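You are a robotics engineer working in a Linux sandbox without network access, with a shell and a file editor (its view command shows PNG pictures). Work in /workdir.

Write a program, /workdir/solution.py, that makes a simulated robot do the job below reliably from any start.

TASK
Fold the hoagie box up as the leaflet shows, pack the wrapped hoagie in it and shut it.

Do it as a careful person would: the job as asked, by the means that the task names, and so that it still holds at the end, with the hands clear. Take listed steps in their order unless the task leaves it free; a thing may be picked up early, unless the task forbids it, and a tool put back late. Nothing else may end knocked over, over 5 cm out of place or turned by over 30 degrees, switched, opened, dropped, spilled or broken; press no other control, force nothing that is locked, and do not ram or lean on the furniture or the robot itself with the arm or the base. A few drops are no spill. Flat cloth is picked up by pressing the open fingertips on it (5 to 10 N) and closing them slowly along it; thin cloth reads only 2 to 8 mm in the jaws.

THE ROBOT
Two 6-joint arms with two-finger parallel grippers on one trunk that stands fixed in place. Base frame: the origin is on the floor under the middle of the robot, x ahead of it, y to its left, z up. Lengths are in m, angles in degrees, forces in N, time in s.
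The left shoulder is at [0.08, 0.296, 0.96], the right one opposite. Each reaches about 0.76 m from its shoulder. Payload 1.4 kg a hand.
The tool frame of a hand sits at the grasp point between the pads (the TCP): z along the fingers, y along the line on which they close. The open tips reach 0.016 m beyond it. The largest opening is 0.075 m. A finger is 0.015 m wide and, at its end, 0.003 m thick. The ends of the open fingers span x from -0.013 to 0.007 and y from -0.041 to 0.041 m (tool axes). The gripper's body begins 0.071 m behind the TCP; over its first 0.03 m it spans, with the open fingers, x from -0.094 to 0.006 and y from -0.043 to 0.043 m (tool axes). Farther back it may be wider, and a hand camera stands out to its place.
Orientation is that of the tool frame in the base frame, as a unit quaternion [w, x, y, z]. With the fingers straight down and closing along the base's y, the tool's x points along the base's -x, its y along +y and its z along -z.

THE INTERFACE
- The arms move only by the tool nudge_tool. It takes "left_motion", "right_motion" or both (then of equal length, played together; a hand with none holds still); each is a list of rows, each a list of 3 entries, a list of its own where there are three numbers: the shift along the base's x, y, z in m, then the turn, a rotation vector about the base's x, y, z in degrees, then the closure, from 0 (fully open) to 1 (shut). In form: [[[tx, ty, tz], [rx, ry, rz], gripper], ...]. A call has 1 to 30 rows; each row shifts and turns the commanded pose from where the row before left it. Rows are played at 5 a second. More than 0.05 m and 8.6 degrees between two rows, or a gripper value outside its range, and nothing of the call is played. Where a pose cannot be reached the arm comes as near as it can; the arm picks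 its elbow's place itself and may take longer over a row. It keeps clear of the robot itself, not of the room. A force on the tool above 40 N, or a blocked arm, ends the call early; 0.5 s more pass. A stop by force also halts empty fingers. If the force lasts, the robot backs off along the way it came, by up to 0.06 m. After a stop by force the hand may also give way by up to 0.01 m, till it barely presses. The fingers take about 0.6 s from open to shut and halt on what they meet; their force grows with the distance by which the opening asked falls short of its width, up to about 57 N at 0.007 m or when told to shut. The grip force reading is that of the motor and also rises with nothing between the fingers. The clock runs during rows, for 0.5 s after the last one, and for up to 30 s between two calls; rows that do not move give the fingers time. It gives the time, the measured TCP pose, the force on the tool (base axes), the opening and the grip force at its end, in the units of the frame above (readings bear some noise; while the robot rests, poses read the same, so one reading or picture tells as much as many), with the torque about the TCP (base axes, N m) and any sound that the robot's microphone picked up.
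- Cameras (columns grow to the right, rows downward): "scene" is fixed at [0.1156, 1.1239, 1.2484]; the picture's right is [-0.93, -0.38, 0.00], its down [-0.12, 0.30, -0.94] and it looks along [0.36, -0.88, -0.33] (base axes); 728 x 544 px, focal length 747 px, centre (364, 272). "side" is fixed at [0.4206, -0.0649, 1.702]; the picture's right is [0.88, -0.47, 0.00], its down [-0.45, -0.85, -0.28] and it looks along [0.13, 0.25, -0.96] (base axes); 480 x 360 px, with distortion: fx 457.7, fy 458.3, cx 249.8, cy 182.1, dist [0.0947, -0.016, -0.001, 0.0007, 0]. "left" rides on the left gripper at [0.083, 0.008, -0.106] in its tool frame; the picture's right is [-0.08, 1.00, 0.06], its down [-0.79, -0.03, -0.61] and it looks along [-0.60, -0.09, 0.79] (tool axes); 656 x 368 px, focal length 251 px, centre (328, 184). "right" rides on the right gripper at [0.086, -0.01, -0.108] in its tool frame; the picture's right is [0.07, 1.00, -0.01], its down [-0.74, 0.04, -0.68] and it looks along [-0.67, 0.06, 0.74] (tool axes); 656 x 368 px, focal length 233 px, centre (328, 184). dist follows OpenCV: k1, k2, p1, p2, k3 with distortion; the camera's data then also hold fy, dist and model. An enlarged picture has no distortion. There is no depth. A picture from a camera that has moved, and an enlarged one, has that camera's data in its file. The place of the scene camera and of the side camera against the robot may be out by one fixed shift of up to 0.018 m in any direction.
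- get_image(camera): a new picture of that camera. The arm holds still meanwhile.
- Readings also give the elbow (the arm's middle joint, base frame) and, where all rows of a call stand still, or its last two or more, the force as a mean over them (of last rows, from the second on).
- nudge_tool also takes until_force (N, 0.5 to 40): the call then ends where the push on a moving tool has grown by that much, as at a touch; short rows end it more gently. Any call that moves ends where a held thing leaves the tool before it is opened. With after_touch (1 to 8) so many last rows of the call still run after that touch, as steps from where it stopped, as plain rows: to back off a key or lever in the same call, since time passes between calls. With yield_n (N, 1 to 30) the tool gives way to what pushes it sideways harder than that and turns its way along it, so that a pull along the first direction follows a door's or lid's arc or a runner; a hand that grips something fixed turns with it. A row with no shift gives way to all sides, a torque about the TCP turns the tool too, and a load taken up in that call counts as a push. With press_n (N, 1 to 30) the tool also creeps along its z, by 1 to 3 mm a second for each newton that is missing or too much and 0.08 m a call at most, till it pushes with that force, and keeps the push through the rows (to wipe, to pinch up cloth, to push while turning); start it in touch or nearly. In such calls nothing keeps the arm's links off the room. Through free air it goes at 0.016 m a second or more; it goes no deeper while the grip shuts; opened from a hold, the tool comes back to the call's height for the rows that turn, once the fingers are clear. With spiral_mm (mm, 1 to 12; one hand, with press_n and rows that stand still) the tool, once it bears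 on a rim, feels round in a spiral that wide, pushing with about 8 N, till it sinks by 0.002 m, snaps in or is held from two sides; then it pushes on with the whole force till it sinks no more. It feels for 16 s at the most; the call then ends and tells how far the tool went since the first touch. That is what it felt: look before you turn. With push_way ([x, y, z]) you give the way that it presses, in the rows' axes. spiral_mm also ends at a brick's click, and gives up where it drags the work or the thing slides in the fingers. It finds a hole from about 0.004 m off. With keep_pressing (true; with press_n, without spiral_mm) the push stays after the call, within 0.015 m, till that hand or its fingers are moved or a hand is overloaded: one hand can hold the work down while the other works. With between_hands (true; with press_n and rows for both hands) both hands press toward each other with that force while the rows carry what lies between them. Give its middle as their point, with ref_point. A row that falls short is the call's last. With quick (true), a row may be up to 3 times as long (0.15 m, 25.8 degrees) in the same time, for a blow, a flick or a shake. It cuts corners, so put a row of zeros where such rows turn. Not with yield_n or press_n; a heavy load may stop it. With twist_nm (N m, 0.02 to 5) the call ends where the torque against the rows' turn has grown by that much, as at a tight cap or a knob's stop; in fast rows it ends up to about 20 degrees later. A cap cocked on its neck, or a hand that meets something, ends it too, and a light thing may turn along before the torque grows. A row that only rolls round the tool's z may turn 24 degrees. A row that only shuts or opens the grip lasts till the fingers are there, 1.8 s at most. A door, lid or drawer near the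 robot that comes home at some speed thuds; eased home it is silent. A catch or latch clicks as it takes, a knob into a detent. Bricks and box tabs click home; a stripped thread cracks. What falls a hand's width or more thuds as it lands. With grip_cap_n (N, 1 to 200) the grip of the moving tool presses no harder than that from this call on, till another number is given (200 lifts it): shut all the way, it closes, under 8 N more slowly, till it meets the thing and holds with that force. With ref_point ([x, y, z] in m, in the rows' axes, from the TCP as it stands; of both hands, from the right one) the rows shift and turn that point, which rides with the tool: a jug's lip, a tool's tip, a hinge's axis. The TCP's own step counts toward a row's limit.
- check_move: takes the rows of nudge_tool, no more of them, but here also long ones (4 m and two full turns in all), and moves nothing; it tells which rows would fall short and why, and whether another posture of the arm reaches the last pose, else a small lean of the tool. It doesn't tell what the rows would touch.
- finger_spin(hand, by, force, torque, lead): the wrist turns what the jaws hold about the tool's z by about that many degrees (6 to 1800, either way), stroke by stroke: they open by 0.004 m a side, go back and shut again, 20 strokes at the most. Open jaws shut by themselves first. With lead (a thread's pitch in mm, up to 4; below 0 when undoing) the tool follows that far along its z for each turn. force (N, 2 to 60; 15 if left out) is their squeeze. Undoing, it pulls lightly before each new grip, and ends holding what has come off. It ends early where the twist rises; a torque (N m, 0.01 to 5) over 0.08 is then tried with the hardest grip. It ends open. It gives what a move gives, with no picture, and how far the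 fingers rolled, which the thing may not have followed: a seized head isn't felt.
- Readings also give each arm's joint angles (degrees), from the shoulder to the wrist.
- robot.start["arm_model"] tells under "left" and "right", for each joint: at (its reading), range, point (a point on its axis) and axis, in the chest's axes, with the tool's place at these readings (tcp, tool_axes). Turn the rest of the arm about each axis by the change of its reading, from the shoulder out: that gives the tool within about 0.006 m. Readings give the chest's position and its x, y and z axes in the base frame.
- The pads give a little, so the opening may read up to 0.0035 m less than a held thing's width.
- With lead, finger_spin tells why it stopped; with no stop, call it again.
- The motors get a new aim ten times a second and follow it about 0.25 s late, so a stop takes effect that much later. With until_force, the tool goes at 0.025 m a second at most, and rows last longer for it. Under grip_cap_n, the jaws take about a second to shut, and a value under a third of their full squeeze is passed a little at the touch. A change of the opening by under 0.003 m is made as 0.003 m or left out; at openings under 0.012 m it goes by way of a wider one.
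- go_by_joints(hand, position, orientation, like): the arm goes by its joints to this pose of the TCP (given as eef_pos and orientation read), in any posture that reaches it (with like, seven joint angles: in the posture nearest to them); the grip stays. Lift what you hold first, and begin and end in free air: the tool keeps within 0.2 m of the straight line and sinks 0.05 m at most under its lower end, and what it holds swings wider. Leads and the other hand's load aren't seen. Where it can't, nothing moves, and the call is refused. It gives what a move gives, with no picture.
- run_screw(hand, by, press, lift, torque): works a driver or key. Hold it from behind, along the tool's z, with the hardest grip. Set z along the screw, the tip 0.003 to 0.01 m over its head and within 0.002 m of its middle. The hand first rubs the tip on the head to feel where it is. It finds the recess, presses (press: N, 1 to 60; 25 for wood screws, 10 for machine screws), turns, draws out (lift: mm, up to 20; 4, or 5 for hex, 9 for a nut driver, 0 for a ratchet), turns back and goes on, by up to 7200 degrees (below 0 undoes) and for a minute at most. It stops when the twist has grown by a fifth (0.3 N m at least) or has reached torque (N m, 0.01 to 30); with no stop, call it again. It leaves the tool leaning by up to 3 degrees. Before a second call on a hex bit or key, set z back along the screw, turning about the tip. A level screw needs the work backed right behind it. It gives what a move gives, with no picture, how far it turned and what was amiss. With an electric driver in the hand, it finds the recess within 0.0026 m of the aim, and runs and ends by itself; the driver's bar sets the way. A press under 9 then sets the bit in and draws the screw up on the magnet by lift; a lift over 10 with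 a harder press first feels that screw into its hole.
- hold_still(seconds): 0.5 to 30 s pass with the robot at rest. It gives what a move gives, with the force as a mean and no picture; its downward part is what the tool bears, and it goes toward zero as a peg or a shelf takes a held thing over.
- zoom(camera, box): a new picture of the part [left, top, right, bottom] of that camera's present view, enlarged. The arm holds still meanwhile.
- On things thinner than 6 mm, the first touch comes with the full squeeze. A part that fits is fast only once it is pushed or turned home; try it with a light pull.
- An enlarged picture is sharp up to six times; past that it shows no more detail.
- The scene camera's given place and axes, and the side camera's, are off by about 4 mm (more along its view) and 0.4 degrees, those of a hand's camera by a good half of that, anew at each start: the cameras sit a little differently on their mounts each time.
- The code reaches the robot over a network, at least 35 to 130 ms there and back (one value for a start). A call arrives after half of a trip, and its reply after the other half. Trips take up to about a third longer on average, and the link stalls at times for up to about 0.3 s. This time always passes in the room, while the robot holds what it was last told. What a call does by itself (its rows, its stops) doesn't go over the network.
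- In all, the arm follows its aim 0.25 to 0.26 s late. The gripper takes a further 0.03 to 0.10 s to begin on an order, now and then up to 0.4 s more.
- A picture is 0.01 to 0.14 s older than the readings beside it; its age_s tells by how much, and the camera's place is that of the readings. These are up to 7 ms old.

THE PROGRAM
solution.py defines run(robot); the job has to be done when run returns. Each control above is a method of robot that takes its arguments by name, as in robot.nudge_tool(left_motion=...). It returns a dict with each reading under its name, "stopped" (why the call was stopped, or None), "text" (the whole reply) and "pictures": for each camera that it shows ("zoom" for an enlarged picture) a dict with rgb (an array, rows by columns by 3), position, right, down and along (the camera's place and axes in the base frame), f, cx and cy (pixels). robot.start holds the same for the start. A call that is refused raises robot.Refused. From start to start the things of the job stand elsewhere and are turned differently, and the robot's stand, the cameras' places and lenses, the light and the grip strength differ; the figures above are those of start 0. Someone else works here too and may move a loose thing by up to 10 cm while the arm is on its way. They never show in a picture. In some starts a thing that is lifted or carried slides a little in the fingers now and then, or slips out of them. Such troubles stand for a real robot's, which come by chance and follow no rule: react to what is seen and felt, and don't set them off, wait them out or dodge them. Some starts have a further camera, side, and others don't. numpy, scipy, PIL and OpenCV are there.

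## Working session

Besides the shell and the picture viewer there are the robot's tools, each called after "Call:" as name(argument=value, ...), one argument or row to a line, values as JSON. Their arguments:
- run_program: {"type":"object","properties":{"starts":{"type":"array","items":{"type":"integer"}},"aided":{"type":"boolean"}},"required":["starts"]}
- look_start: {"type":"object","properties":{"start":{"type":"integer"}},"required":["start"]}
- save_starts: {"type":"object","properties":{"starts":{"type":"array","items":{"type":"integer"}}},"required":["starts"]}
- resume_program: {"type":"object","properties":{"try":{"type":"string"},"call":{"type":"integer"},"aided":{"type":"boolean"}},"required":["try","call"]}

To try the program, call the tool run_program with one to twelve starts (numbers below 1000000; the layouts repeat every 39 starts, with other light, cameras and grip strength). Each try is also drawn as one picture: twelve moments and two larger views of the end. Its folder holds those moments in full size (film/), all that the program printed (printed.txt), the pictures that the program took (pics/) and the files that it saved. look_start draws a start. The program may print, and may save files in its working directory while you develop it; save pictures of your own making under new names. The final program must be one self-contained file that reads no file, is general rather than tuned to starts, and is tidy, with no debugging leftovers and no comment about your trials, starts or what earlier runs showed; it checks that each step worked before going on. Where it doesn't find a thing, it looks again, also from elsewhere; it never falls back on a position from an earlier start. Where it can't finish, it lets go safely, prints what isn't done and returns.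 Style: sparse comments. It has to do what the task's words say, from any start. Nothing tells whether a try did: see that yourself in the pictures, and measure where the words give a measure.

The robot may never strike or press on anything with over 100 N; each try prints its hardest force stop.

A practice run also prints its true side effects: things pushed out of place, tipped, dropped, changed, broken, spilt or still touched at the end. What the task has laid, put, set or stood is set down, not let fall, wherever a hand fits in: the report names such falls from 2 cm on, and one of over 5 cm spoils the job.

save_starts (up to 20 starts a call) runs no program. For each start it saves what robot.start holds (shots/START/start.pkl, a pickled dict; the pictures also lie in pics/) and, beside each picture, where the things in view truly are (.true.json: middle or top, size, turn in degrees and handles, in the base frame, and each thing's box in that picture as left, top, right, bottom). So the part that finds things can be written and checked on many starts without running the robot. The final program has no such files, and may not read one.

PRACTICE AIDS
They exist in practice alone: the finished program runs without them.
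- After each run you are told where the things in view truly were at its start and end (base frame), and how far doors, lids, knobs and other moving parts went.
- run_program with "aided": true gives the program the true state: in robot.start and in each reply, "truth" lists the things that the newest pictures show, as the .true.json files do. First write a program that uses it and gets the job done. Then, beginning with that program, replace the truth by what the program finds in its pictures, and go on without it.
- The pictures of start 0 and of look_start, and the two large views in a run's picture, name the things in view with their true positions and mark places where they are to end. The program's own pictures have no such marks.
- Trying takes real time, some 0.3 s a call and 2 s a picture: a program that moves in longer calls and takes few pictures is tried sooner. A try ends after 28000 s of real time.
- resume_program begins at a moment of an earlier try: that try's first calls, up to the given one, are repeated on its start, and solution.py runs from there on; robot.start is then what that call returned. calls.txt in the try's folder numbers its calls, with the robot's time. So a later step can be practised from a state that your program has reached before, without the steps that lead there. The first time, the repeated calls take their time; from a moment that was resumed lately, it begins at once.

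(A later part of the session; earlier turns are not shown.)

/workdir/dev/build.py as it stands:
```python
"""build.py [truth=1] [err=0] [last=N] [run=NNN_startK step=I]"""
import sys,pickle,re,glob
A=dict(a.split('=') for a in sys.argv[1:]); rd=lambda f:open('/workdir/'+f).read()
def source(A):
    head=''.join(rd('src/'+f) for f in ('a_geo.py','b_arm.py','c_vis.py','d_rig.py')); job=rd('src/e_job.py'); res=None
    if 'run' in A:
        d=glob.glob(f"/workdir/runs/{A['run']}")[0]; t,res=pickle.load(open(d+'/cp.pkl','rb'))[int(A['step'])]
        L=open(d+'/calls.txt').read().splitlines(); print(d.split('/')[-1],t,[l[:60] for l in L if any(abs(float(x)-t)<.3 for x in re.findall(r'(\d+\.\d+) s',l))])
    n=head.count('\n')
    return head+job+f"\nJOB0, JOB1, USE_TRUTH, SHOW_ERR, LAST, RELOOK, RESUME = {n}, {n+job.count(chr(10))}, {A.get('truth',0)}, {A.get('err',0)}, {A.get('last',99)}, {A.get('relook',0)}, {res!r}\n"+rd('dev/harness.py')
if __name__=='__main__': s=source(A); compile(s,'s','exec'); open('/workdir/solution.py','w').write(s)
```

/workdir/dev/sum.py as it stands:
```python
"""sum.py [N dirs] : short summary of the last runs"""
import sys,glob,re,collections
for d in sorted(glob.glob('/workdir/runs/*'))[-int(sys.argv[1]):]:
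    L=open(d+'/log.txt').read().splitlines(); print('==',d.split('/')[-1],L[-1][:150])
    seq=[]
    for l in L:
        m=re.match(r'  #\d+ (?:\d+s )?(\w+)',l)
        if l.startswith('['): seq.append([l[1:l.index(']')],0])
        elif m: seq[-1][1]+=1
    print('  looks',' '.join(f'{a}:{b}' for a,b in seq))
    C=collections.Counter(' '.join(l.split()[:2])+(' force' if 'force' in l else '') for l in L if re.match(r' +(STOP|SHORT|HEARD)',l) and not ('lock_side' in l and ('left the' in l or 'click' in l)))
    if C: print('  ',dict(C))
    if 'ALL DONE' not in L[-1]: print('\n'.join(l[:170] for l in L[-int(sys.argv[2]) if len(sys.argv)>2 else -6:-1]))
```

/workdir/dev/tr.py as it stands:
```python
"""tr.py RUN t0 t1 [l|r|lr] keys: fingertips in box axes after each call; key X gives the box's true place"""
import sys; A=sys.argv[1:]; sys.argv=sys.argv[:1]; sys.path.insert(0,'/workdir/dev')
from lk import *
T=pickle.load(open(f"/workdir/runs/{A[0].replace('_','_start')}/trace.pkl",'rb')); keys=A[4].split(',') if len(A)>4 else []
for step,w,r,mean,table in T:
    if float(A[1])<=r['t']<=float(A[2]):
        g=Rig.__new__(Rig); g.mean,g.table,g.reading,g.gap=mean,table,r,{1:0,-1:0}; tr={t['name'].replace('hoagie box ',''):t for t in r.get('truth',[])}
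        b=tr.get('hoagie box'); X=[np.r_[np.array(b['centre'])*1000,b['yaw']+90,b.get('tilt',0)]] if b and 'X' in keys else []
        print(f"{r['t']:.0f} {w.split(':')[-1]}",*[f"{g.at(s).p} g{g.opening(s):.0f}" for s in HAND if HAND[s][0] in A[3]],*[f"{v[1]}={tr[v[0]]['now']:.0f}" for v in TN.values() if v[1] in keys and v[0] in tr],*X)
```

Call:
run_program(
  starts=[0,12,18,23,26,30],
  aided=true,
)

```text
start 0: the program ran to its end; ended at 679 s after 526 calls; force stops 0; side effects: none; picture: runs/090_start0/film.png
truly, at the start (base frame, m): hoagie box middle [0.451, 0.101, 0.741], turned -75.0 degrees; wrapped hoagie middle [0.699, -0.092, 0.762], turned -18.0 degrees; hoagie box inside top [0.455, 0.102, 0.742], turned -75.0 degrees; hoagie box left front ear middle [0.338, 0.211, 0.741], turned to -0.0 degrees (shut 90.0, open 0.0); hoagie box left outer wall middle [0.414, 0.242, 0.741], turned to -0.0 degrees (shut 90.0, open 0.0); hoagie box left wall top middle [0.405, 0.275, 0.741], turned to 0.0 degrees (shut 90.0, open 0.0); hoagie box left inner wall middle [0.397, 0.307, 0.741], turned to 0.0 degrees (shut 90.0, open 0.0); hoagie box right front ear middle [0.406, -0.051, 0.741], turned to -0.0 degrees (shut 90.0, open 0.0); hoagie box left back ear middle [0.496, 0.252, 0.741], turned to 0.0 degrees (shut 90.0, open 0.0); hoagie box front wall middle [0.371, 0.08, 0.741], turned to -0.0 degrees (shut 90.0, open 0.0); hoagie box right wall top middle [0.496, -0.074, 0.741], turned to 0.0 degrees (shut 90.0, open 0.0); hoagie box right outer wall middle [0.488, -0.041, 0.741], turned to 0.0 degrees (shut 90.0, open 0.0); hoagie box right inner wall middle [0.505, -0.106, 0.741], turned to 0.0 degrees (shut 90.0, open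 0.0); hoagie box back wall middle [0.531, 0.122, 0.741], turned to -0.0 degrees (shut 90.0, open 0.0); hoagie box left lid wing middle [0.578, 0.265, 0.741], turned to 0.0 degrees (shut 90.0, open 0.0); hoagie box lid middle [0.61, 0.142, 0.741], turned to -0.0 degrees (shut 90.0, open 0.0)
truly, at the end (base frame, m): hoagie box middle [0.404, 0.002, 0.741], turned -91.0 degrees; wrapped hoagie middle [0.406, 0.005, 0.765], turned 87.0 degrees; hoagie box inside top [0.408, 0.002, 0.742], turned -91.0 degrees; hoagie box left wall top middle [0.405, 0.115, 0.803], turned to 79.7 degrees (shut 90.0, open 0.0); hoagie box right wall top middle [0.403, -0.11, 0.802], turned to 80.8 degrees (shut 90.0, open 0.0); hoagie box left outer wall middle [0.405, 0.118, 0.772], turned to 89.6 degrees (shut 90.0, open 0.0); hoagie box right outer wall middle [0.403, -0.114, 0.772], turned to 89.6 degrees (shut 90.0, open 0.0); hoagie box right front ear middle [0.373, -0.11, 0.77], turned to 89.5 degrees (shut 90.0, open 0.0); hoagie box left front ear middle [0.376, 0.115, 0.77], turned to 89.5 degrees (shut 90.0, open 0.0); hoagie box left inner wall middle [0.405, 0.111, 0.773], turned to 99.5 degrees (shut 90.0, open 0.0); hoagie box right inner wall middle [0.403, -0.107, 0.773], turned to 98.4 degrees (shut 90.0, open 0.0); hoagie box right lid wing middle [0.404, -0.1, 0.777], turned to 96.5 degrees (shut 90.0, open 0.0); hoagie box left lid wing middle [0.407, 0.103, 0.778], turned to 99.3 degrees (shut 90.0, open 0.0); hoagie box left back ear middle [0.434, 0.115, 0.77], turned to 89.5 degrees (shut 90.0, open 0.0); hoagie box right back ear middle [0.432, -0.111, 0.77], turned to 89.5 degrees (shut 90.0, open 0.0); hoagie box lid middle [0.405, 0.002, 0.8], turned to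 91.5 degrees (shut 90.0, open 0.0)
truly, parts that move: hoagie box left front ear turns from 90 (shut) to 0 (open) degrees: -0 at the start, -0 to 150 on the way, 89.5 at the end; hoagie box left outer wall turns from 90 (shut) to 0 (open) degrees: -0 at the start, -7.3 to 90.3 on the way, 89.6 at the end; hoagie box left wall top turns from 90 (shut) to 0 (open) degrees: 0 at the start, -3.6 to 93.6 on the way, 79.7 at the end; hoagie box left inner wall turns from 90 (shut) to 0 (open) degrees: 0 at the start, -0.6 to 109 on the way, 99.5 at the end; hoagie box right front ear turns from 90 (shut) to 0 (open) degrees: -0 at the start, -0 to 147.2 on the way, 89.5 at the end; hoagie box left back ear turns from 90 (shut) to 0 (open) degrees: 0 at the start, -77.1 to 150.8 on the way, 89.5 at the end; hoagie box front wall turns from 90 (shut) to 0 (open) degrees: -0 at the start, -7.5 to 108 on the way, 89.3 at the end; hoagie box right wall top turns from 90 (shut) to 0 (open) degrees: 0 at the start, -2.3 to 97.7 on the way, 80.8 at the end

start 12: the program ran to its end; ended at 720 s after 543 calls; force stops 0; side effects: none; picture: runs/090_start12/film.png
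truly, at the start (base frame, m): hoagie box middle [0.344, 0.046, 0.736], turned -77.0 degrees; wrapped hoagie middle [0.515, -0.209, 0.757], turned 11.0 degrees; hoagie box inside top [0.348, 0.047, 0.738], turned -77.0 degrees; hoagie box left outer wall middle [0.311, 0.189, 0.736], turned to -0.0 degrees (shut 90.0, open 0.0); hoagie box left front ear middle [0.234, 0.16, 0.736], turned to -0.0 degrees (shut 90.0, open 0.0); hoagie box left wall top middle [0.304, 0.222, 0.736], turned to 0.0 degrees (shut 90.0, open 0.0); hoagie box right front ear middle [0.294, -0.104, 0.736], turned to -0.0 degrees (shut 90.0, open 0.0); hoagie box left inner wall middle [0.296, 0.255, 0.736], turned to 0.0 degrees (shut 90.0, open 0.0); hoagie box left back ear middle [0.393, 0.197, 0.736], turned to 0.0 degrees (shut 90.0, open 0.0); hoagie box right inner wall middle [0.391, -0.162, 0.736], turned to 0.0 degrees (shut 90.0, open 0.0); hoagie box right wall top middle [0.384, -0.129, 0.736], turned to 0.0 degrees (shut 90.0, open 0.0); hoagie box front wall middle [0.263, 0.028, 0.736], turned to -0.0 degrees (shut 90.0, open 0.0); hoagie box right outer wall middle [0.376, -0.096, 0.736], turned to 0.0 degrees (shut 90.0, open 0.0); hoagie box back wall middle [0.425, 0.065, 0.736], turned to -0.0 degrees (shut 90.0, open 0.0); hoagie box left lid wing middle [0.476, 0.207, 0.736], turned to 0.0 degrees (shut 90.0, open 0.0); hoagie box right back ear middle [0.454, -0.067, 0.736], turned to 0.0 degrees (shut 90.0, open 0.0)
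truly, at the end (base frame, m): hoagie box middle [0.362, 0.003, 0.736], turned -82.0 degrees; wrapped hoagie middle [0.361, -0.001, 0.76], turned 96.0 degrees; hoagie box inside top [0.366, 0.003, 0.738], turned -82.0 degrees; hoagie box left wall top middle [0.346, 0.114, 0.798], turned to 80.5 degrees (shut 90.0, open 0.0); hoagie box right wall top middle [0.379, -0.109, 0.798], turned to 80.6 degrees (shut 90.0, open 0.0); hoagie box left outer wall middle [0.346, 0.117, 0.767], turned to 89.6 degrees (shut 90.0, open 0.0); hoagie box right outer wall middle [0.379, -0.112, 0.767], turned to 89.6 degrees (shut 90.0, open 0.0); hoagie box left inner wall middle [0.347, 0.11, 0.768], turned to 98.7 degrees (shut 90.0, open 0.0); hoagie box right inner wall middle [0.378, -0.105, 0.768], turned to 98.6 degrees (shut 90.0, open 0.0); hoagie box left front ear middle [0.317, 0.11, 0.766], turned to 89.5 degrees (shut 90.0, open 0.0); hoagie box left lid wing middle [0.349, 0.104, 0.773], turned to 95.8 degrees (shut 90.0, open 0.0); hoagie box right lid wing middle [0.379, -0.098, 0.773], turned to 95.6 degrees (shut 90.0, open 0.0); hoagie box right front ear middle [0.349, -0.113, 0.766], turned to 89.5 degrees (shut 90.0, open 0.0); hoagie box right back ear middle [0.407, -0.104, 0.765], turned to 89.5 degrees (shut 90.0, open 0.0); hoagie box left back ear middle [0.375, 0.118, 0.765], turned to 89.5 degrees (shut 90.0, open 0.0); hoagie box lid middle [0.363, 0.003, 0.795], turned to 91.5 degrees (shut 90.0, open 0.0)
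truly, parts that move: hoagie box left outer wall turns from 90 (shut) to 0 (open) degrees: -0 at the start, -5.7 to 90.1 on the way, 89.6 at the end; hoagie box left front ear turns from 90 (shut) to 0 (open) degrees: -0 at the start, -0 to 150.8 on the way, 89.5 at the end; hoagie box left wall top turns from 90 (shut) to 0 (open) degrees: 0 at the start, -3.5 to 97.9 on the way, 80.5 at the end; hoagie box right front ear turns from 90 (shut) to 0 (open) degrees: -0 at the start, -0 to 154.4 on the way, 89.5 at the end; hoagie box left inner wall turns from 90 (shut) to 0 (open) degrees: 0 at the start, -0.2 to 109 on the way, 98.7 at the end; hoagie box left back ear turns from 90 (shut) to 0 (open) degrees: 0 at the start, -77.4 to 142 on the way, 89.5 at the end; hoagie box right inner wall turns from 90 (shut) to 0 (open) degrees: 0 at the start, -1.1 to 109.2 on the way, 98.6 at the end; hoagie box right wall top turns from 90 (shut) to 0 (open) degrees: 0 at the start, -4 to 95.4 on the way, 80.6 at the end

start 18: the program ran to its end; ended at 740 s after 575 calls; force stops 0; side effects: none; picture: runs/090_start18/film.png
truly, at the start (base frame, m): hoagie box middle [0.434, 0.173, 0.748], turned -81.0 degrees; wrapped hoagie middle [0.689, -0.021, 0.769], turned 2.0 degrees; hoagie box inside top [0.438, 0.174, 0.749], turned -81.0 degrees; hoagie box front wall middle [0.353, 0.16, 0.748], turned to -0.0 degrees (shut 90.0, open 0.0); hoagie box left front ear middle [0.333, 0.294, 0.748], turned to -0.0 degrees (shut 90.0, open 0.0); hoagie box right front ear middle [0.375, 0.027, 0.748], turned to -0.0 degrees (shut 90.0, open 0.0); hoagie box left outer wall middle [0.411, 0.318, 0.748], turned to 0.0 degrees (shut 90.0, open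 0.0); hoagie box left wall top middle [0.406, 0.351, 0.748], turned to 0.0 degrees (shut 90.0, open 0.0); hoagie box left inner wall middle [0.401, 0.384, 0.748], turned to 0.0 degrees (shut 90.0, open 0.0); hoagie box back wall middle [0.517, 0.186, 0.748], turned to -0.0 degrees (shut 90.0, open 0.0); hoagie box right wall top middle [0.463, -0.005, 0.748], turned to 0.0 degrees (shut 90.0, open 0.0); hoagie box left back ear middle [0.494, 0.32, 0.748], turned to 0.0 degrees (shut 90.0, open 0.0); hoagie box right inner wall middle [0.468, -0.038, 0.748], turned to 0.0 degrees (shut 90.0, open 0.0); hoagie box right outer wall middle [0.457, 0.029, 0.748], turned to 0.0 degrees (shut 90.0, open 0.0); hoagie box right back ear middle [0.536, 0.052, 0.748], turned to 0.0 degrees (shut 90.0, open 0.0); hoagie box lid middle [0.597, 0.199, 0.748], turned to -0.0 degrees (shut 90.0, open 0.0)
truly, at the end (base frame, m): hoagie box middle [0.411, -0.012, 0.748], turned -75.0 degrees; wrapped hoagie middle [0.405, -0.009, 0.772], turned 102.0 degrees; hoagie box inside top [0.415, -0.011, 0.749], turned -75.0 degrees; hoagie box right wall top middle [0.44, -0.121, 0.81], turned to 80.2 degrees (shut 90.0, open 0.0); hoagie box left wall top middle [0.382, 0.096, 0.81], turned to 80.6 degrees (shut 90.0, open 0.0); hoagie box left outer wall middle [0.381, 0.1, 0.779], turned to 89.6 degrees (shut 90.0, open 0.0); hoagie box right outer wall middle [0.441, -0.124, 0.779], turned to 89.6 degrees (shut 90.0, open 0.0); hoagie box left front ear middle [0.353, 0.089, 0.777], turned to 89.5 degrees (shut 90.0, open 0.0); hoagie box right front ear middle [0.412, -0.129, 0.777], turned to 89.5 degrees (shut 90.0, open 0.0); hoagie box left inner wall middle [0.383, 0.093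, 0.78], turned to 98.6 degrees (shut 90.0, open 0.0); hoagie box right inner wall middle [0.439, -0.118, 0.78], turned to 99.0 degrees (shut 90.0, open 0.0); hoagie box right lid wing middle [0.439, -0.111, 0.784], turned to 95.1 degrees (shut 90.0, open 0.0); hoagie box left lid wing middle [0.385, 0.087, 0.784], turned to 95.1 degrees (shut 90.0, open 0.0); hoagie box right back ear middle [0.468, -0.114, 0.777], turned to 89.5 degrees (shut 90.0, open 0.0); hoagie box left back ear middle [0.409, 0.104, 0.777], turned to 89.5 degrees (shut 90.0, open 0.0); hoagie box lid middle [0.411, -0.012, 0.807], turned to 91.4 degrees (shut 90.0, open 0.0)
truly, parts that move: hoagie box front wall turns from 90 (shut) to 0 (open) degrees: -0 at the start, -6.5 to 108 on the way, 89.2 at the end; hoagie box left front ear turns from 90 (shut) to 0 (open) degrees: -0 at the start, -0 to 144.4 on the way, 89.5 at the end; hoagie box right front ear turns from 90 (shut) to 0 (open) degrees: -0 at the start, -0 to 143.7 on the way, 89.5 at the end; hoagie box left outer wall turns from 90 (shut) to 0 (open) degrees: 0 at the start, -5.5 to 90 on the way, 89.6 at the end; hoagie box left wall top turns from 90 (shut) to 0 (open) degrees: 0 at the start, -1.8 to 84.5 on the way, 80.6 at the end; hoagie box left inner wall turns from 90 (shut) to 0 (open) degrees: 0 at the start, 0 to 108.4 on the way, 98.6 at the end; hoagie box back wall turns from 90 (shut) to 0 (open) degrees: -0 at the start, -0.8 to 160.7 on the way, 91.2 at the end; hoagie box right wall top turns from 90 (shut) to 0 (open) degrees: 0 at the start, -0.1 to 97.6 on the way, 80.2 at the end

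start 23: the program ran to its end; ended at 740 s after 551 calls; force stops 0; side effects: none; picture: runs/090_start23/film.png
truly, at the start (base frame, m): hoagie box middle [0.388, 0.136, 0.747], turned -71.0 degrees; wrapped hoagie middle [0.651, -0.11, 0.768], turned -40.0 degrees; hoagie box inside top [0.392, 0.137, 0.748], turned -71.0 degrees; hoagie box left outer wall middle [0.339, 0.274, 0.747], turned to -0.0 degrees (shut 90.0, open 0.0); hoagie box left back ear middle [0.42, 0.291, 0.747], turned to 0.0 degrees (shut 90.0, open 0.0); hoagie box left wall top middle [0.328, 0.306, 0.747], turned to 0.0 degrees (shut 90.0, open 0.0); hoagie box left inner wall middle [0.317, 0.337, 0.747], turned to 0.0 degrees (shut 90.0, open 0.0); hoagie box left front ear middle [0.266, 0.237, 0.747], turned to -0.0 degrees (shut 90.0, open 0.0); hoagie box back wall middle [0.466, 0.164, 0.747], turned to -0.0 degrees (shut 90.0, open 0.0); hoagie box left lid wing middle [0.501, 0.31, 0.747], turned to 0.0 degrees (shut 90.0, open 0.0); hoagie box front wall middle [0.31, 0.109, 0.747], turned to -0.0 degrees (shut 90.0, open 0.0); hoagie box lid middle [0.543, 0.191, 0.747], turned to -0.0 degrees (shut 90.0, open 0.0); hoagie box tuck flap middle [0.617, 0.216, 0.747], turned to -0.0 degrees (shut 90.0, open 0.0); hoagie box right back ear middle [0.51, 0.035, 0.747], turned to 0.0 degrees (shut 90.0, open 0.0); hoagie box right outer wall middle [0.437, -0.002, 0.747], turned to -0.0 degrees (shut 90.0, open 0.0); hoagie box right front ear middle [0.356, -0.019, 0.747], turned to -0.0 degrees (shut 90.0, open 0.0)
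truly, at the end (base frame, m): hoagie box middle [0.386, 0.007, 0.747], turned -86.0 degrees; wrapped hoagie middle [0.383, 0.011, 0.771], turned 92.0 degrees; hoagie box inside top [0.39, 0.007, 0.748], turned -86.0 degrees; hoagie box right wall top middle [0.393, -0.105, 0.809], turned to 80.4 degrees (shut 90.0, open 0.0); hoagie box left wall top middle [0.378, 0.119, 0.809], turned to 80.7 degrees (shut 90.0, open 0.0); hoagie box right outer wall middle [0.394, -0.109, 0.778], turned to 89.6 degrees (shut 90.0, open 0.0); hoagie box right front ear middle [0.364, -0.107, 0.776], turned to 89.5 degrees (shut 90.0, open 0.0); hoagie box left outer wall middle [0.377, 0.123, 0.778], turned to 89.6 degrees (shut 90.0, open 0.0); hoagie box right inner wall middle [0.393, -0.102, 0.779], turned to 98.8 degrees (shut 90.0, open 0.0); hoagie box left front ear middle [0.348, 0.117, 0.776], turned to 89.5 degrees (shut 90.0, open 0.0); hoagie box right lid wing middle [0.394, -0.095, 0.783], turned to 94.2 degrees (shut 90.0, open 0.0); hoagie box left inner wall middle [0.378, 0.116, 0.779], turned to 98.6 degrees (shut 90.0, open 0.0); hoagie box left lid wing middle [0.38, 0.11, 0.783], turned to 94.3 degrees (shut 90.0, open 0.0); hoagie box right back ear middle [0.422, -0.103, 0.776], turned to 89.5 degrees (shut 90.0, open 0.0); hoagie box left back ear middle [0.406, 0.121, 0.776], turned to 89.5 degrees (shut 90.0, open 0.0); hoagie box lid middle [0.386, 0.007, 0.806], turned to 91.5 degrees (shut 90.0, open 0.0)
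truly, parts that move: hoagie box left outer wall turns from 90 (shut) to 0 (open) degrees: -0 at the start, -8.5 to 90 on the way, 89.6 at the end; hoagie box left back ear turns from 90 (shut) to 0 (open) degrees: 0 at the start, -77.2 to 146.3 on the way, 89.5 at the end; hoagie box left wall top turns from 90 (shut) to 0 (open) degrees: 0 at the start, -1.4 to 86.6 on the way, 80.7 at the end; hoagie box left inner wall turns from 90 (shut) to 0 (open) degrees: 0 at the start, 0 to 110.3 on the way, 98.6 at the end; hoagie box left front ear turns from 90 (shut) to 0 (open) degrees: -0 at the start, -0 to 149.2 on the way, 89.5 at the end; hoagie box back wall turns from 90 (shut) to 0 (open) degrees: -0 at the start, -0.4 to 160.7 on the way, 91.1 at the end; hoagie box left lid wing turns from 90 (shut) to 0 (open) degrees: 0 at the start, -12.7 to 163.1 on the way, 94.3 at the end; hoagie box front wall turns from 90 (shut) to 0 (open) degrees: -0 at the start, -7 to 107.4 on the way, 89.3 at the end

start 26: the program ran to its end; ended at 746 s after 544 calls; force stops 0; side effects: none; picture: runs/090_start26/film.png
truly, at the start (base frame, m): hoagie box middle [0.451, 0.248, 0.742], turned -75.0 degrees; wrapped hoagie middle [0.669, 0.035, 0.763], turned 28.0 degrees; hoagie box inside top [0.455, 0.249, 0.743], turned -75.0 degrees; hoagie box front wall middle [0.371, 0.226, 0.742], turned to -0.0 degrees (shut 90.0, open 0.0); hoagie box left front ear middle [0.337, 0.357, 0.742], turned to -0.0 degrees (shut 90.0, open 0.0); hoagie box left outer wall middle [0.413, 0.389, 0.742], turned to -0.0 degrees (shut 90.0, open 0.0); hoagie box left wall top middle [0.404, 0.422, 0.742], turned to 0.0 degrees (shut 90.0, open 0.0);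 hoagie box right front ear middle [0.408, 0.096, 0.742], turned to -0.0 degrees (shut 90.0, open 0.0); hoagie box left inner wall middle [0.396, 0.454, 0.742], turned to 0.0 degrees (shut 90.0, open 0.0); hoagie box back wall middle [0.532, 0.269, 0.742], turned to -0.0 degrees (shut 90.0, open 0.0); hoagie box left back ear middle [0.495, 0.4, 0.742], turned to 0.0 degrees (shut 90.0, open 0.0); hoagie box right outer wall middle [0.49, 0.106, 0.742], turned to 0.0 degrees (shut 90.0, open 0.0); hoagie box right wall top middle [0.498, 0.073, 0.742], turned to 0.0 degrees (shut 90.0, open 0.0); hoagie box right back ear middle [0.565, 0.138, 0.742], turned to 0.0 degrees (shut 90.0, open 0.0); hoagie box right inner wall middle [0.507, 0.041, 0.742], turned to 0.0 degrees (shut 90.0, open 0.0); hoagie box lid middle [0.61, 0.29, 0.742], turned to -0.0 degrees (shut 90.0, open 0.0)
truly, at the end (base frame, m): hoagie box middle [0.395, 0.003, 0.742], turned -90.0 degrees; wrapped hoagie middle [0.394, 0.003, 0.766], turned 87.0 degrees; hoagie box inside top [0.399, 0.003, 0.743], turned -90.0 degrees; hoagie box right wall top middle [0.395, -0.11, 0.803], turned to 81.9 degrees (shut 90.0, open 0.0); hoagie box left wall top middle [0.395, 0.116, 0.803], turned to 80.3 degrees (shut 90.0, open 0.0); hoagie box right outer wall middle [0.395, -0.113, 0.772], turned to 89.6 degrees (shut 90.0, open 0.0); hoagie box right front ear middle [0.365, -0.11, 0.771], turned to 89.5 degrees (shut 90.0, open 0.0); hoagie box left outer wall middle [0.395, 0.119, 0.772], turned to 89.6 degrees (shut 90.0, open 0.0); hoagie box left front ear middle [0.365, 0.116, 0.771], turned to 89.5 degrees (shut 90.0, open 0.0); hoagie box right inner wall middle [0.395, -0.106, 0.774],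 turned to 97.3 degrees (shut 90.0, open 0.0); hoagie box left inner wall middle [0.395, 0.112, 0.774], turned to 98.9 degrees (shut 90.0, open 0.0); hoagie box right lid wing middle [0.396, -0.1, 0.778], turned to 93.7 degrees (shut 90.0, open 0.0); hoagie box left lid wing middle [0.397, 0.104, 0.778], turned to 99.2 degrees (shut 90.0, open 0.0); hoagie box right back ear middle [0.424, -0.11, 0.77], turned to 89.5 degrees (shut 90.0, open 0.0); hoagie box left back ear middle [0.424, 0.116, 0.77], turned to 89.5 degrees (shut 90.0, open 0.0); hoagie box lid middle [0.396, 0.003, 0.8], turned to 91.5 degrees (shut 90.0, open 0.0)
truly, parts that move: hoagie box front wall turns from 90 (shut) to 0 (open) degrees: -0 at the start, -6.9 to 108 on the way, 89.3 at the end; hoagie box left front ear turns from 90 (shut) to 0 (open) degrees: -0 at the start, -0 to 149.8 on the way, 89.5 at the end; hoagie box left outer wall turns from 90 (shut) to 0 (open) degrees: -0 at the start, -7 to 90 on the way, 89.6 at the end; hoagie box left wall top turns from 90 (shut) to 0 (open) degrees: 0 at the start, -1.4 to 86.2 on the way, 80.3 at the end; hoagie box right front ear turns from 90 (shut) to 0 (open) degrees: -0 at the start, -0 to 145.4 on the way, 89.5 at the end; hoagie box left inner wall turns from 90 (shut) to 0 (open) degrees: 0 at the start, 0 to 109.7 on the way, 98.9 at the end; hoagie box back wall turns from 90 (shut) to 0 (open) degrees: -0 at the start, -0.4 to 160.4 on the way, 91.1 at the end; hoagie box left back ear turns from 90 (shut) to 0 (open) degrees: 0 at the start, -75.4 to 143.2 on the way, 89.5 at the end

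start 30: the program ran to its end; ended at 826 s after 629 calls; force stops 0; side effects: none; picture: runs/090_start30/film.png
truly, at the start (base frame, m): hoagie box middle [0.409, 0.04, 0.739], turned -99.0 degrees; wrapped hoagie middle [0.602, -0.192, 0.76], turned -12.0 degrees; hoagie box inside top [0.413, 0.04, 0.74], turned -99.0 degrees; hoagie box left front ear middle [0.35, 0.187, 0.739], turned to -0.0 degrees (shut 90.0, open 0.0); hoagie box front wall middle [0.327, 0.053, 0.739], turned to -0.0 degrees (shut 90.0, open 0.0); hoagie box right front ear middle [0.307, -0.081, 0.739], turned to -0.0 degrees (shut 90.0, open 0.0); hoagie box right inner wall middle [0.375, -0.171, 0.739], turned to 0.0 degrees (shut 90.0, open 0.0); hoagie box right wall top middle [0.381, -0.138, 0.739], turned to 0.0 degrees (shut 90.0, open 0.0); hoagie box left outer wall middle [0.432, 0.185, 0.739], turned to -0.0 degrees (shut 90.0, open 0.0); hoagie box right outer wall middle [0.386, -0.104, 0.739], turned to 0.0 degrees (shut 90.0, open 0.0); hoagie box left wall top middle [0.438, 0.218, 0.739], turned to 0.0 degrees (shut 90.0, open 0.0); hoagie box left inner wall middle [0.443, 0.251, 0.739], turned to 0.0 degrees (shut 90.0, open 0.0); hoagie box right back ear middle [0.468, -0.106, 0.739], turned to 0.0 degrees (shut 90.0, open 0.0); hoagie box left back ear middle [0.511, 0.161, 0.739], turned to 0.0 degrees (shut 90.0, open 0.0); hoagie box back wall middle [0.491, 0.027, 0.739], turned to -0.0 degrees (shut 90.0, open 0.0); hoagie box right lid wing middle [0.552, -0.111, 0.739], turned to 0.0 degrees (shut 90.0, open 0.0)
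truly, at the end (base frame, m): hoagie box middle [0.544, -0.262, 0.739], turned -62.0 degrees; wrapped hoagie middle [0.531, -0.256, 0.763], turned 115.0 degrees; hoagie box inside top [0.548, -0.26, 0.74], turned -62.0 degrees; hoagie box left wall top middle [0.491, -0.162, 0.8], turned to 81.4 degrees (shut 90.0, open 0.0); hoagie box right wall top middle [0.597, -0.361, 0.8], turned to 80.2 degrees (shut 90.0, open 0.0); hoagie box right front ear middle [0.571, -0.375, 0.768], turned to 89.5 degrees (shut 90.0, open 0.0); hoagie box left outer wall middle [0.49, -0.159, 0.77], turned to 89.6 degrees (shut 90.0, open 0.0); hoagie box left inner wall middle [0.493, -0.166, 0.771], turned to 97.9 degrees (shut 90.0, open 0.0); hoagie box left lid wing middle [0.496, -0.17, 0.775], turned to 91.8 degrees (shut 90.0, open 0.0); hoagie box left back ear middle [0.517, -0.149, 0.767], turned to 89.5 degrees (shut 90.0, open 0.0); hoagie box left front ear middle [0.465, -0.176, 0.768], turned to 89.5 degrees (shut 90.0, open 0.0); hoagie box right outer wall middle [0.599, -0.364, 0.77], turned to 89.6 degrees (shut 90.0, open 0.0); hoagie box right inner wall middle [0.595, -0.358, 0.771], turned to 99.1 degrees (shut 90.0, open 0.0); hoagie box right lid wing middle [0.593, -0.352, 0.775], turned to 94.3 degrees (shut 90.0, open 0.0); hoagie box right back ear middle [0.622, -0.348, 0.767], turned to 89.5 degrees (shut 90.0, open 0.0); hoagie box front wall middle [0.497, -0.287, 0.769], turned to 89.3 degrees (shut 90.0, open 0.0)
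truly, parts that move: hoagie box left front ear turns from 90 (shut) to 0 (open) degrees: -0 at the start, -0 to 142.4 on the way, 89.5 at the end; hoagie box front wall turns from 90 (shut) to 0 (open) degrees: -0 at the start, -7 to 108.3 on the way, 89.3 at the end; hoagie box right front ear turns from 90 (shut) to 0 (open) degrees: -0 at the start, -0 to 154.1 on the way, 89.5 at the end; hoagie box right inner wall turns from 90 (shut) to 0 (open) degrees: 0 at the start, 0 to 109.6 on the way, 99.1 at the end; hoagie box right wall top turns from 90 (shut) to 0 (open) degrees: 0 at the start, 0 to 93.2 on the way, 80.2 at the end; hoagie box left outer wall turns from 90 (shut) to 0 (open) degrees: -0 at the start, -5.9 to 90.4 on the way, 89.6 at the end; hoagie box right outer wall turns from 90 (shut) to 0 (open) degrees: 0 at the start, -5 to 90.1 on the way, 89.6 at the end; hoagie box left wall top turns from 90 (shut) to 0 (open) degrees: 0 at the start, -2.3 to 97.8 on the way, 81.4 at the end
```

```bash
cd /workdir; python dev/sum.py 6 | cut -c1-200; for s in 12 18 30; do echo == $s; sed -n '/^\[11\]/,$p' runs/090_start$s/log.txt | cut -c1-130; done; grep RAISE runs/090_*/log.txt | cut -c1-140
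```

```text
== 090_start0 ALL DONE 679s
  looks 0:1 1:3 2:7 3:3 4:4 5:5 6:1 7:4 8:5 9:5 10:6 11:1 12:1 13:4
== 090_start12 ALL DONE 720s
  looks 0:1 1:3 2:7 3:5 4:4 5:5 6:2 7:4 8:4 9:3 10:6 11:1 12:1 13:4
   {'SHORT hold_base:242': 1, 'STOP rock_back:325': 1, 'SHORT let_go:864': 1}
== 090_start18 ALL DONE 740s
  looks 0:1 1:4 2:7 3:3 4:4 5:5 6:1 7:4 8:5 9:4 10:9 11:1 12:1 13:9
== 090_start23 ALL DONE 740s
  looks 0:1 1:3 2:7 3:3 4:4 5:6 6:1 7:3 8:7 9:5 10:5 11:1 12:1 13:5
== 090_start26 ALL DONE 746s
  looks 0:1 1:3 2:8 3:3 4:4 5:5 6:1 7:3 8:5 9:4 10:7 11:1 12:1 13:5
== 090_start30 ALL DONE 826s
  looks 0:1 1:3 2:7 3:3 4:4 5:6 6:1 7:4 8:4 9:5 10:6 11:1 12:1 13:17
   {'STOP tuck_in:794': 1, 'SHORT take_front:352': 2, 'SHORT take_front:358': 2}
== 12
[11] folding the wings
  #64 612s fold_wings:703 y=1 yaw=3 L=-13 lw=97 rw=97
[12] folding the tuck flap
  #65 636s fold_tuck:727 x=386 T=49
[13] shutting the lid
  #66 650s look_at_lid:751 L=23 T=97
  #67 656s look_at_lid:751 T=121 ERR T-7
  #68 664s look_at_lid:751 L=59 T=132 ERR T-13
  #69 691s look_at_lid:751 x=366 y=-2 yaw=9 L=92 T=89 ERR L-6
ALL DONE 720s
== 18
[11] folding the wings
  #65 590s fold_wings:703 L=-13 lw=95 rw=97
[12] folding the tuck flap
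  #66 614s fold_tuck:727 x=442 L=-8 T=47
[13] shutting the lid
  #67 629s look_at_lid:751 L=19 T=100
  #68 636s look_at_lid:751 x=439 T=129 ERR T-7
  #69 644s look_at_lid:751 L=54 T=141 ERR T-26
  #70 654s look_at_lid:751 x=422 y=-9 yaw=12 B=92 L=29 T=83 ERR F+4 L?
  #71 672s look_at_lid:751 L=33 T=101
  #72 678s look_at_lid:751 L=42 T=123 ERR T-12
  #73 685s look_at_lid:751 L=69 T=126 ERR T-5
  #74 711s look_at_lid:751 x=412 y=-12 yaw=15 L=91 T=89 ERR L-7 T+13
  #75 735s look_at_lid:751  ERR L-4 T+5
ALL DONE 740s
== 30
[11] folding the wings
  #61 570s fold_wings:703 y=-1 lw=94 rw=97
[12] folding the tuck flap
  #62 595s fold_tuck:727 x=397 T=48
[13] shutting the lid
  #63 610s look_at_lid:751 L=22 T=97
  #64 617s look_at_lid:751 T=130 ERR T-17
  #65 624s look_at_lid:751 x=393 L=49 T=142 ERR T-48
  #66 635s look_at_lid:751 x=370 yaw=11 B=92 L=26 T=84 ERR T-62 L?
  #67 656s look_at_lid:751 L=30 T=100
  #68 663s look_at_lid:751 x=360 y=-4 L=26 T=130 ERR L-4 T-23
    STOP tuck_in:794 stopped in row 1 (right hand): the held thing left the tool; the commanded 
  #69 670s look_at_lid:751 L=56 T=142 ERR T-26
  #70 681s look_at_lid:751 x=349 y=-9 yaw=16 L=31 T=84 L?
  #71 696s take_front:360 x=405 y=-79 yaw=18 L=28
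  #72 709s take_front:360 x=464 y=-147 yaw=22
    SHORT take_front:352 left  ow 1 (row 1: the arm would meet the other arm; short by 0.005 m and 0.0 degrees)
    SHORT take_front:358 left  ow 1 (row 1: the arm would meet the other arm; short by 0.019 m and 1.0 degrees)
  #73 722s take_front:360 x=518 y=-205
    SHORT take_front:352 left  ow 3 (row 3: the arm would meet the other arm; short by 0.009 m and 0.0 degrees)
    SHORT take_front:358 left  ow 1 (row 1: the arm would meet the other arm; short by 0.016 m and 1.0 degrees)
  #74 733s take_front:360 x=554 y=-256 yaw=26 L=31
    RAISE take_front:362 the front wall could not be pinched
  #76 759s look_at_lid:751 L=36 T=103
  #77 765s look_at_lid:751 L=40 T=115 ERR T-9
  #78 772s look_at_lid:751 L=68 T=122 ERR L-6 T-4
  #79 798s look_at_lid:751 x=547 y=-259 L=91 T=89 ERR L-7
  #80 821s look_at_lid:751  ERR y-3
ALL DONE 826s
runs/090_start12/log.txt:    RAISE rock_back:325 stopped in row 6 (right hand): the arm was blocked (arm near the robot
runs/090_start30/log.txt:    RAISE take_front:362 the front wall could not be pinched
```

```bash
cd /workdir && for a in "30 606 625" "18 626 645" "12 648 672" "0 0 0" "23 0 0" "26 0 0"; do set -- $a; t0=$2; t1=$3; if [ $t0 = 0 ]; then t0=$(sed -n '/^\[13\]/,$p' runs/090_start$1/log.txt | awk 'NR==2{print $2+0-2}'); t1=$((t0+24)); fi; echo == $1; paste -d'|' <(python dev/tp.py 090_$1 $t0 $t1 r base L,T,x) <(python dev/tp.py 090_$1 $t0 $t1 r T | cut -d' ' -f3-5) <(python dev/tp.py 090_$1 $t0 $t1 r L | cut -d' ' -f6-8) <(python dev/tr.py 090_$1 $t0 $t1 r | cut -d' ' -f6); done; sed -n '/^\[2\]/,/^\[4\]/p' runs/090_start12/log.txt | cut -c1-170 | tail -14; grep -h "SHORT" runs/090_start12/log.txt | cut -c1-200
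```

```text
== 30
607 766 [-27 52 153] [47 52 162] L=22 T=79 x=396|[253 52 -4]|[207 52 -33]|g74
608 766 [-27 53 152] [46 53 161] L=22 T=80 x=396|[253 53 -3]|[206 53 -32]|g74
608 766 [-23 53 140] [51 52 145] L=22 T=97 x=396|[252 53 -2]|[189 52 -31]|g74
610 766 [-24 54 140] [50 53 144] L=22 T=97 x=396|[252 54 -2]|[189 53 -30]|g74
617 789 [-6 58 125] [29 58 126] L=20 T=130 x=395|[252 58 -1]|[180 58 -2]|g36
624 794 [-17 59 76] [7 57 103] L=49 T=142 x=393|[267 59 0]|[173 57 -1]|g36
== 18
626 766 [-30 52 149] [44 52 156] L=20 T=83 x=442|[260 52 -2]|[204 52 -26]|g74
627 766 [-30 53 151] [44 53 158] L=20 T=82 x=442|[260 53 -2]|[205 53 -26]|g74
628 766 [-23 53 140] [51 52 142] L=18 T=98 x=442|[259 53 -1]|[189 52 -25]|g74
629 766 [-24 54 138] [50 53 141] L=19 T=100 x=442|[260 54 -2]|[188 53 -24]|g74
636 789 [-2 54 128] [34 52 129] L=17 T=129 x=439|[253 54 0]|[182 52 -2]|g36
644 794 [-21 53 72] [1 51 100] L=54 T=141 x=439|[264 53 -1]|[176 51 -1]|g36
== 12
648 766 [-28 52 151] [46 52 158] L=23 T=81 x=384|[252 52 -4]|[203 52 -33]|g74
649 766 [-23 52 139] [50 50 141] L=24 T=97 x=384|[251 52 -1]|[185 50 -31]|g74
650 766 [-24 53 139] [50 51 141] L=23 T=97 x=384|[251 53 -2]|[185 51 -30]|g74
656 789 [-18 53 127] [27 52 126] L=26 T=114 x=384|[250 53 -0]|[181 52 -6]|g45
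664 794 [-30 54 72] [-1 53 96] L=59 T=132 x=384|[256 54 -0]|[176 53 -2]|g38
670 808 [-37 52 85] [1 51 95] L=62 T=120 x=384|[240 52 2]|[173 51 -4]|g39
== 0
609 766 [-23 53 139] [51 52 142] L=20 T=98 x=406|[257 53 -1]|[188 52 -27]|g74
610 766 [-25 54 138] [49 53 141] L=20 T=99 x=406|[258 54 -1]|[188 53 -25]|g74
617 789 [-12 54 132] [31 53 131] L=19 T=116 x=406|[253 54 -0]|[185 53 -4]|g43
624 794 [-42 51 64] [-15 51 90] L=71 T=115 x=406|[245 51 1]|[185 51 -4]|g37
631 808 [-48 51 76] [-10 50 87] L=72 T=102 x=406|[230 51 1]|[179 50 -4]|g39
== 23
669 766 [-27 52 140] [47 51 145] L=25 T=88 x=389|[251 52 -0]|[189 51 -31]|g74
670 766 [-27 52 140] [46 51 144] L=25 T=89 x=389|[251 52 -0]|[189 51 -31]|g74
676 789 [-24 53 128] [23 52 127] L=27 T=104 x=389|[251 53 1]|[183 52 -4]|g47
684 794 [-40 53 66] [-12 53 88] L=70 T=119 x=388|[244 53 1]|[181 53 -2]|g36
690 808 [-47 53 74] [-11 52 83] L=74 T=102 x=388|[230 53 2]|[179 52 -2]|g37
== 26
673 766 [-29 54 151] [44 54 160] L=22 T=81 x=402|[256 54 -4]|[206 54 -29]|g74
674 766 [-25 54 140] [49 53 144] L=21 T=96 x=402|[255 54 -2]|[190 53 -28]|g74
675 766 [-25 54 141] [48 53 146] L=21 T=96 x=402|[256 54 -2]|[191 53 -28]|g74
682 789 [-18 57 127] [27 56 127] L=22 T=116 x=402|[256 57 -2]|[183 56 -1]|g45
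689 794 [-42 53 63] [-14 53 86] L=73 T=116 x=402|[243 53 1]|[182 53 -4]|g37
696 808 [-48 53 74] [-10 53 85] L=74 T=102 x=402|[230 53 1]|[179 53 -4]|g39
    SHORT hold_base:242 right  (row 15: the arm would meet the robot's body; short by 0.008 m and 1.0 degrees)
  #19 112s start_back_wall:262 z=0 B=17 L=-1 lw=27 ERR z+4 B-5 L+5
  #20 125s fold_back_wall:283 x=409 yaw=2 B=65 ERR T+6
  #21 151s fold_back_wall:293 B=96 L=-13 lbe=-44 rbe=-44 ERR T+11
[3] folding the front wall
    STOP rock_back:325 stopped in row 6 (right hand): the arm was blocked (arm near the robot's bo
    RAISE rock_back:325 stopped in row 6 (right hand): the arm was blocked (arm near the robot
    SHORT let_go:864 right 1 (row 1: the arm would meet the robot's body; short by 0.004 m and 0.0 degrees)
  #22 168s perform:875 x=371 y=27 B=91 ERR T+5
  #23 173s drag:154 x=410 y=-51 yaw=17 T=5 lw=16 ERR L-6 lw+10
  #24 182s rock_back:330 x=425 y=-42 z=37 pit=27 B=82 T=-0 lbe=-38 lw=21 rbe=-40
  #25 195s take_front:367 x=430 y=-38 z=0 pit=-0 F=90 B=86 L=-16 rbe=-23 ERR rbe-21
  #26 202s take_front:376 x=399 y=7 yaw=0 F=87 lbe=-27 ERR rbe-21
[4] folding the left back ear
    SHORT hold_base:242 right  (row 15: the arm would meet the robot's body; short by 0.008 m and 1.0 degrees)
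    SHORT let_go:864 right 1 (row 1: the arm would meet the robot's body; short by 0.004 m and 0.0 degrees)
```

```bash
cd /workdir && sed -n '/^\[2\]/,/^\[3\]/p' runs/090_start12/log.txt | cut -c1-170 | head -6; python - <<'E'
import pickle,numpy as np
np.set_printoptions(formatter={'float_kind': lambda x: '%.0f' % x}, linewidth=220)
for st,w,r,m,tb in pickle.load(open('/workdir/runs/090_start12/trace.pkl','rb')):
    if 86<r['t']<106 or 150<r['t']<172: print('%.0f'%r['t'],w,np.array(r['right_eef_pos'])*1000,np.array(r['right_joint angles'],float),np.array(r['right_elbow'])*1000,(r['stopped'] or '')[:160])
E
grep -n "go_by" runs/090_start12/calls.txt | cut -c1-200; cat src/b_arm.py
```

```text
[2] folding the back wall
  #14 66s drag:166 x=289 y=55 yaw=0
  #16 76s drag:166 x=276 y=60 yaw=-4
  #17 84s take_blank:206 x=268 z=23 pit=-21 F=-3
  #18 96s start_back_wall:252 x=414 z=5 pit=-2 yaw=-1 F=1 B=4 L=4 lw=49
    SHORT hold_base:242 right  (row 15: the arm would meet the robot's body; short by 0.008 m and 1.0 degrees)
86 take_blank:210 [166 56 740] [63 55 0 85 49 60 -30] [166 -88 1110] 
87 take_blank:211 [165 56 740] [64 55 0 85 49 60 -30] [166 -88 1110] 
89 take_blank:213 [258 49 817] [53 58 0 60 76 62 -41] [207 -105 1099] 
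90 start_back_wall:249 [258 49 818] [53 58 0 60 76 62 -41] [207 -105 1100] 
93 start_back_wall:250 [258 49 818] [53 58 0 60 76 62 -41] [207 -105 1100] 
94 start_back_wall:250 [258 49 818] [53 58 0 60 76 62 -41] [207 -105 1100] 
96 start_back_wall:251 [359 61 829] [63 32 0 122 -20 115 -55] [132 -159 1185] 
99 hold_base:241 [351 62 773] [64 42 0 122 -30 116 -53] [146 -123 1156] 
102 hold_base:242 [349 64 758] [64 45 0 122 -32 115 -53] [149 -114 1147] 
105 start_back_wall:257 [349 63 759] [64 45 0 122 -32 116 -53] [149 -114 1147] 
151 fold_back_wall:292 [345 60 757] [65 45 0 122 -31 116 -53] [147 -114 1148] 
154 fold_back_wall:296 [345 60 757] [65 45 0 122 -31 116 -53] [147 -114 1148] 
156 fold_back_wall:298 [313 14 760] [65 36 0 126 -11 113 -51] [134 -141 1173] 
158 rock_back:325 [291 2 781] [67 28 0 133 -12 112 -48] [117 -167 1193] stopped in row 6 (right hand): the arm was blocked (arm near the robot's body); the commanded pose is now the measured one
159 let_go:862 [292 3 783] [67 28 0 133 -12 112 -48] [117 -168 1193] 
161 let_go:864 [292 3 783] [67 28 0 133 -12 112 -48] [117 -168 1193] 
163 let_go:865 [292 2 783] [67 28 0 133 -12 112 -48] [117 -168 1193] 
164 let_go:864 [282 -1 792] [68 25 0 134 -9 112 -46] [110 -178 1199] 
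168 let_go:865 [382 -142 883] [14 16 0 113 32 66 13] [149 -278 1214] 
142:142 164.6 s go_by_joints


# ---------------------------------------------------------------- the arms
# Poses are those of the fingertips.

STIFFNESS = vec(80, 80, 80, 10, 10, 10) * 1000 / 57.3
FINGER = np.array([(-1, 2, -4, 8), (-4, 3, -15, 11), (-9, 5, -28, 17), (-17, 8, -44, 25),
                   (-12, 11, -64, 24), (-45, 11, -64, 25), (-78, 11, -72, 22)], float)
PALM = np.array([(x, y, -98, 27) for x in (-12, -45, -78) for y in (-28, 0, 28)]
                + [(-44, 0, -h, 38) for h in (130, 165, 200)]
                + [(10, 0, -128, 16), (35, 0, -128, 16), (87, 0, -120, 32)], float)


def arm_axes(side, tip, R):
    """A point on the axis of each joint, and the axes."""
    z = R[:, 2]
    wrist, foot = tip - 182 * z - 44 * R[:, 0], vec(60, 300 * side, 960)
    out = unit((wrist - foot) * [1, 1, 0])
    n = vec(-out[1], out[0], 0)
    link = unit(z - n * (z @ n))
    shoulder, knuckle = foot + 20 * out, wrist - 74 * link
    span = knuckle - shoulder
    far = np.clip(np.linalg.norm(span), 30, 515)
    rise = np.arctan2(span[2], span @ out) + np.arccos((264 ** 2 + far ** 2 - 252.3 ** 2) / (528 * far))
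    elbow = shoulder + 264 * (out * np.cos(rise) + UP * np.sin(rise))
    return np.array([foot, shoulder, elbow, knuckle, wrist, wrist]), np.array([UP, n, n, n, np.cross(n, link), z])


def bent(side, tip, R, angles):
    """The pose after the joints have turned on by these angles."""
    for point, axis, angle in list(zip(*arm_axes(side, tip, R), angles))[::-1]:
        turn = rot(axis * angle)
        tip, R = point + turn @ (tip - point), turn @ R
    return tip, R


def loaded(side, tip, R, force):
    """The aim at which the soft arm, held at this pose, pushes with this force."""
    points, axes = arm_axes(side, tip, R)
    return bent(side, tip, R, np.cross(axes, tip - points) @ force / STIFFNESS)


def angle_about(axis, a, b):
    return np.degrees(np.arctan2(np.cross(a, b) @ axis, a @ b))


def reachable(side, tip, R):
    """The orientation nearest to R in which the arm gets to the tip."""
    for _ in range(90):
        (_, shoulder, elbow, knuckle, wrist, _), axes = arm_axes(side, tip, R)
        pitch = angle_about(axes[3], knuckle - elbow, wrist - knuckle) - 13.8
        roll = angle_about(axes[5], axes[4], R[:, 0])
        if np.linalg.norm(knuckle - shoulder) > 508 or pitch > 85:
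            R = rot(-axes[3]) @ R
        elif pitch < -85:
            R = rot(axes[3]) @ R
        elif abs(roll) > 115:
            R = rot(-np.sign(roll) * axes[5]) @ R
        else:
            break
    return R


def arm_spheres(side, tip, R, gap):
    finger = FINGER + [0, gap / 2, 0, 0]
    hand = np.vstack([finger, finger * [1, -1, 1, 1], PALM])
    hand[:, :3] = hand[:, :3] @ R.T + tip
    points = arm_axes(side, tip, R)[0]
    links = np.vstack([np.linspace(a, b, n) for a, b, n in zip(points[1:], points[2:], (7, 7, 3))])
    return np.vstack([hand, np.c_[links, np.full(len(links), 50)]])
```

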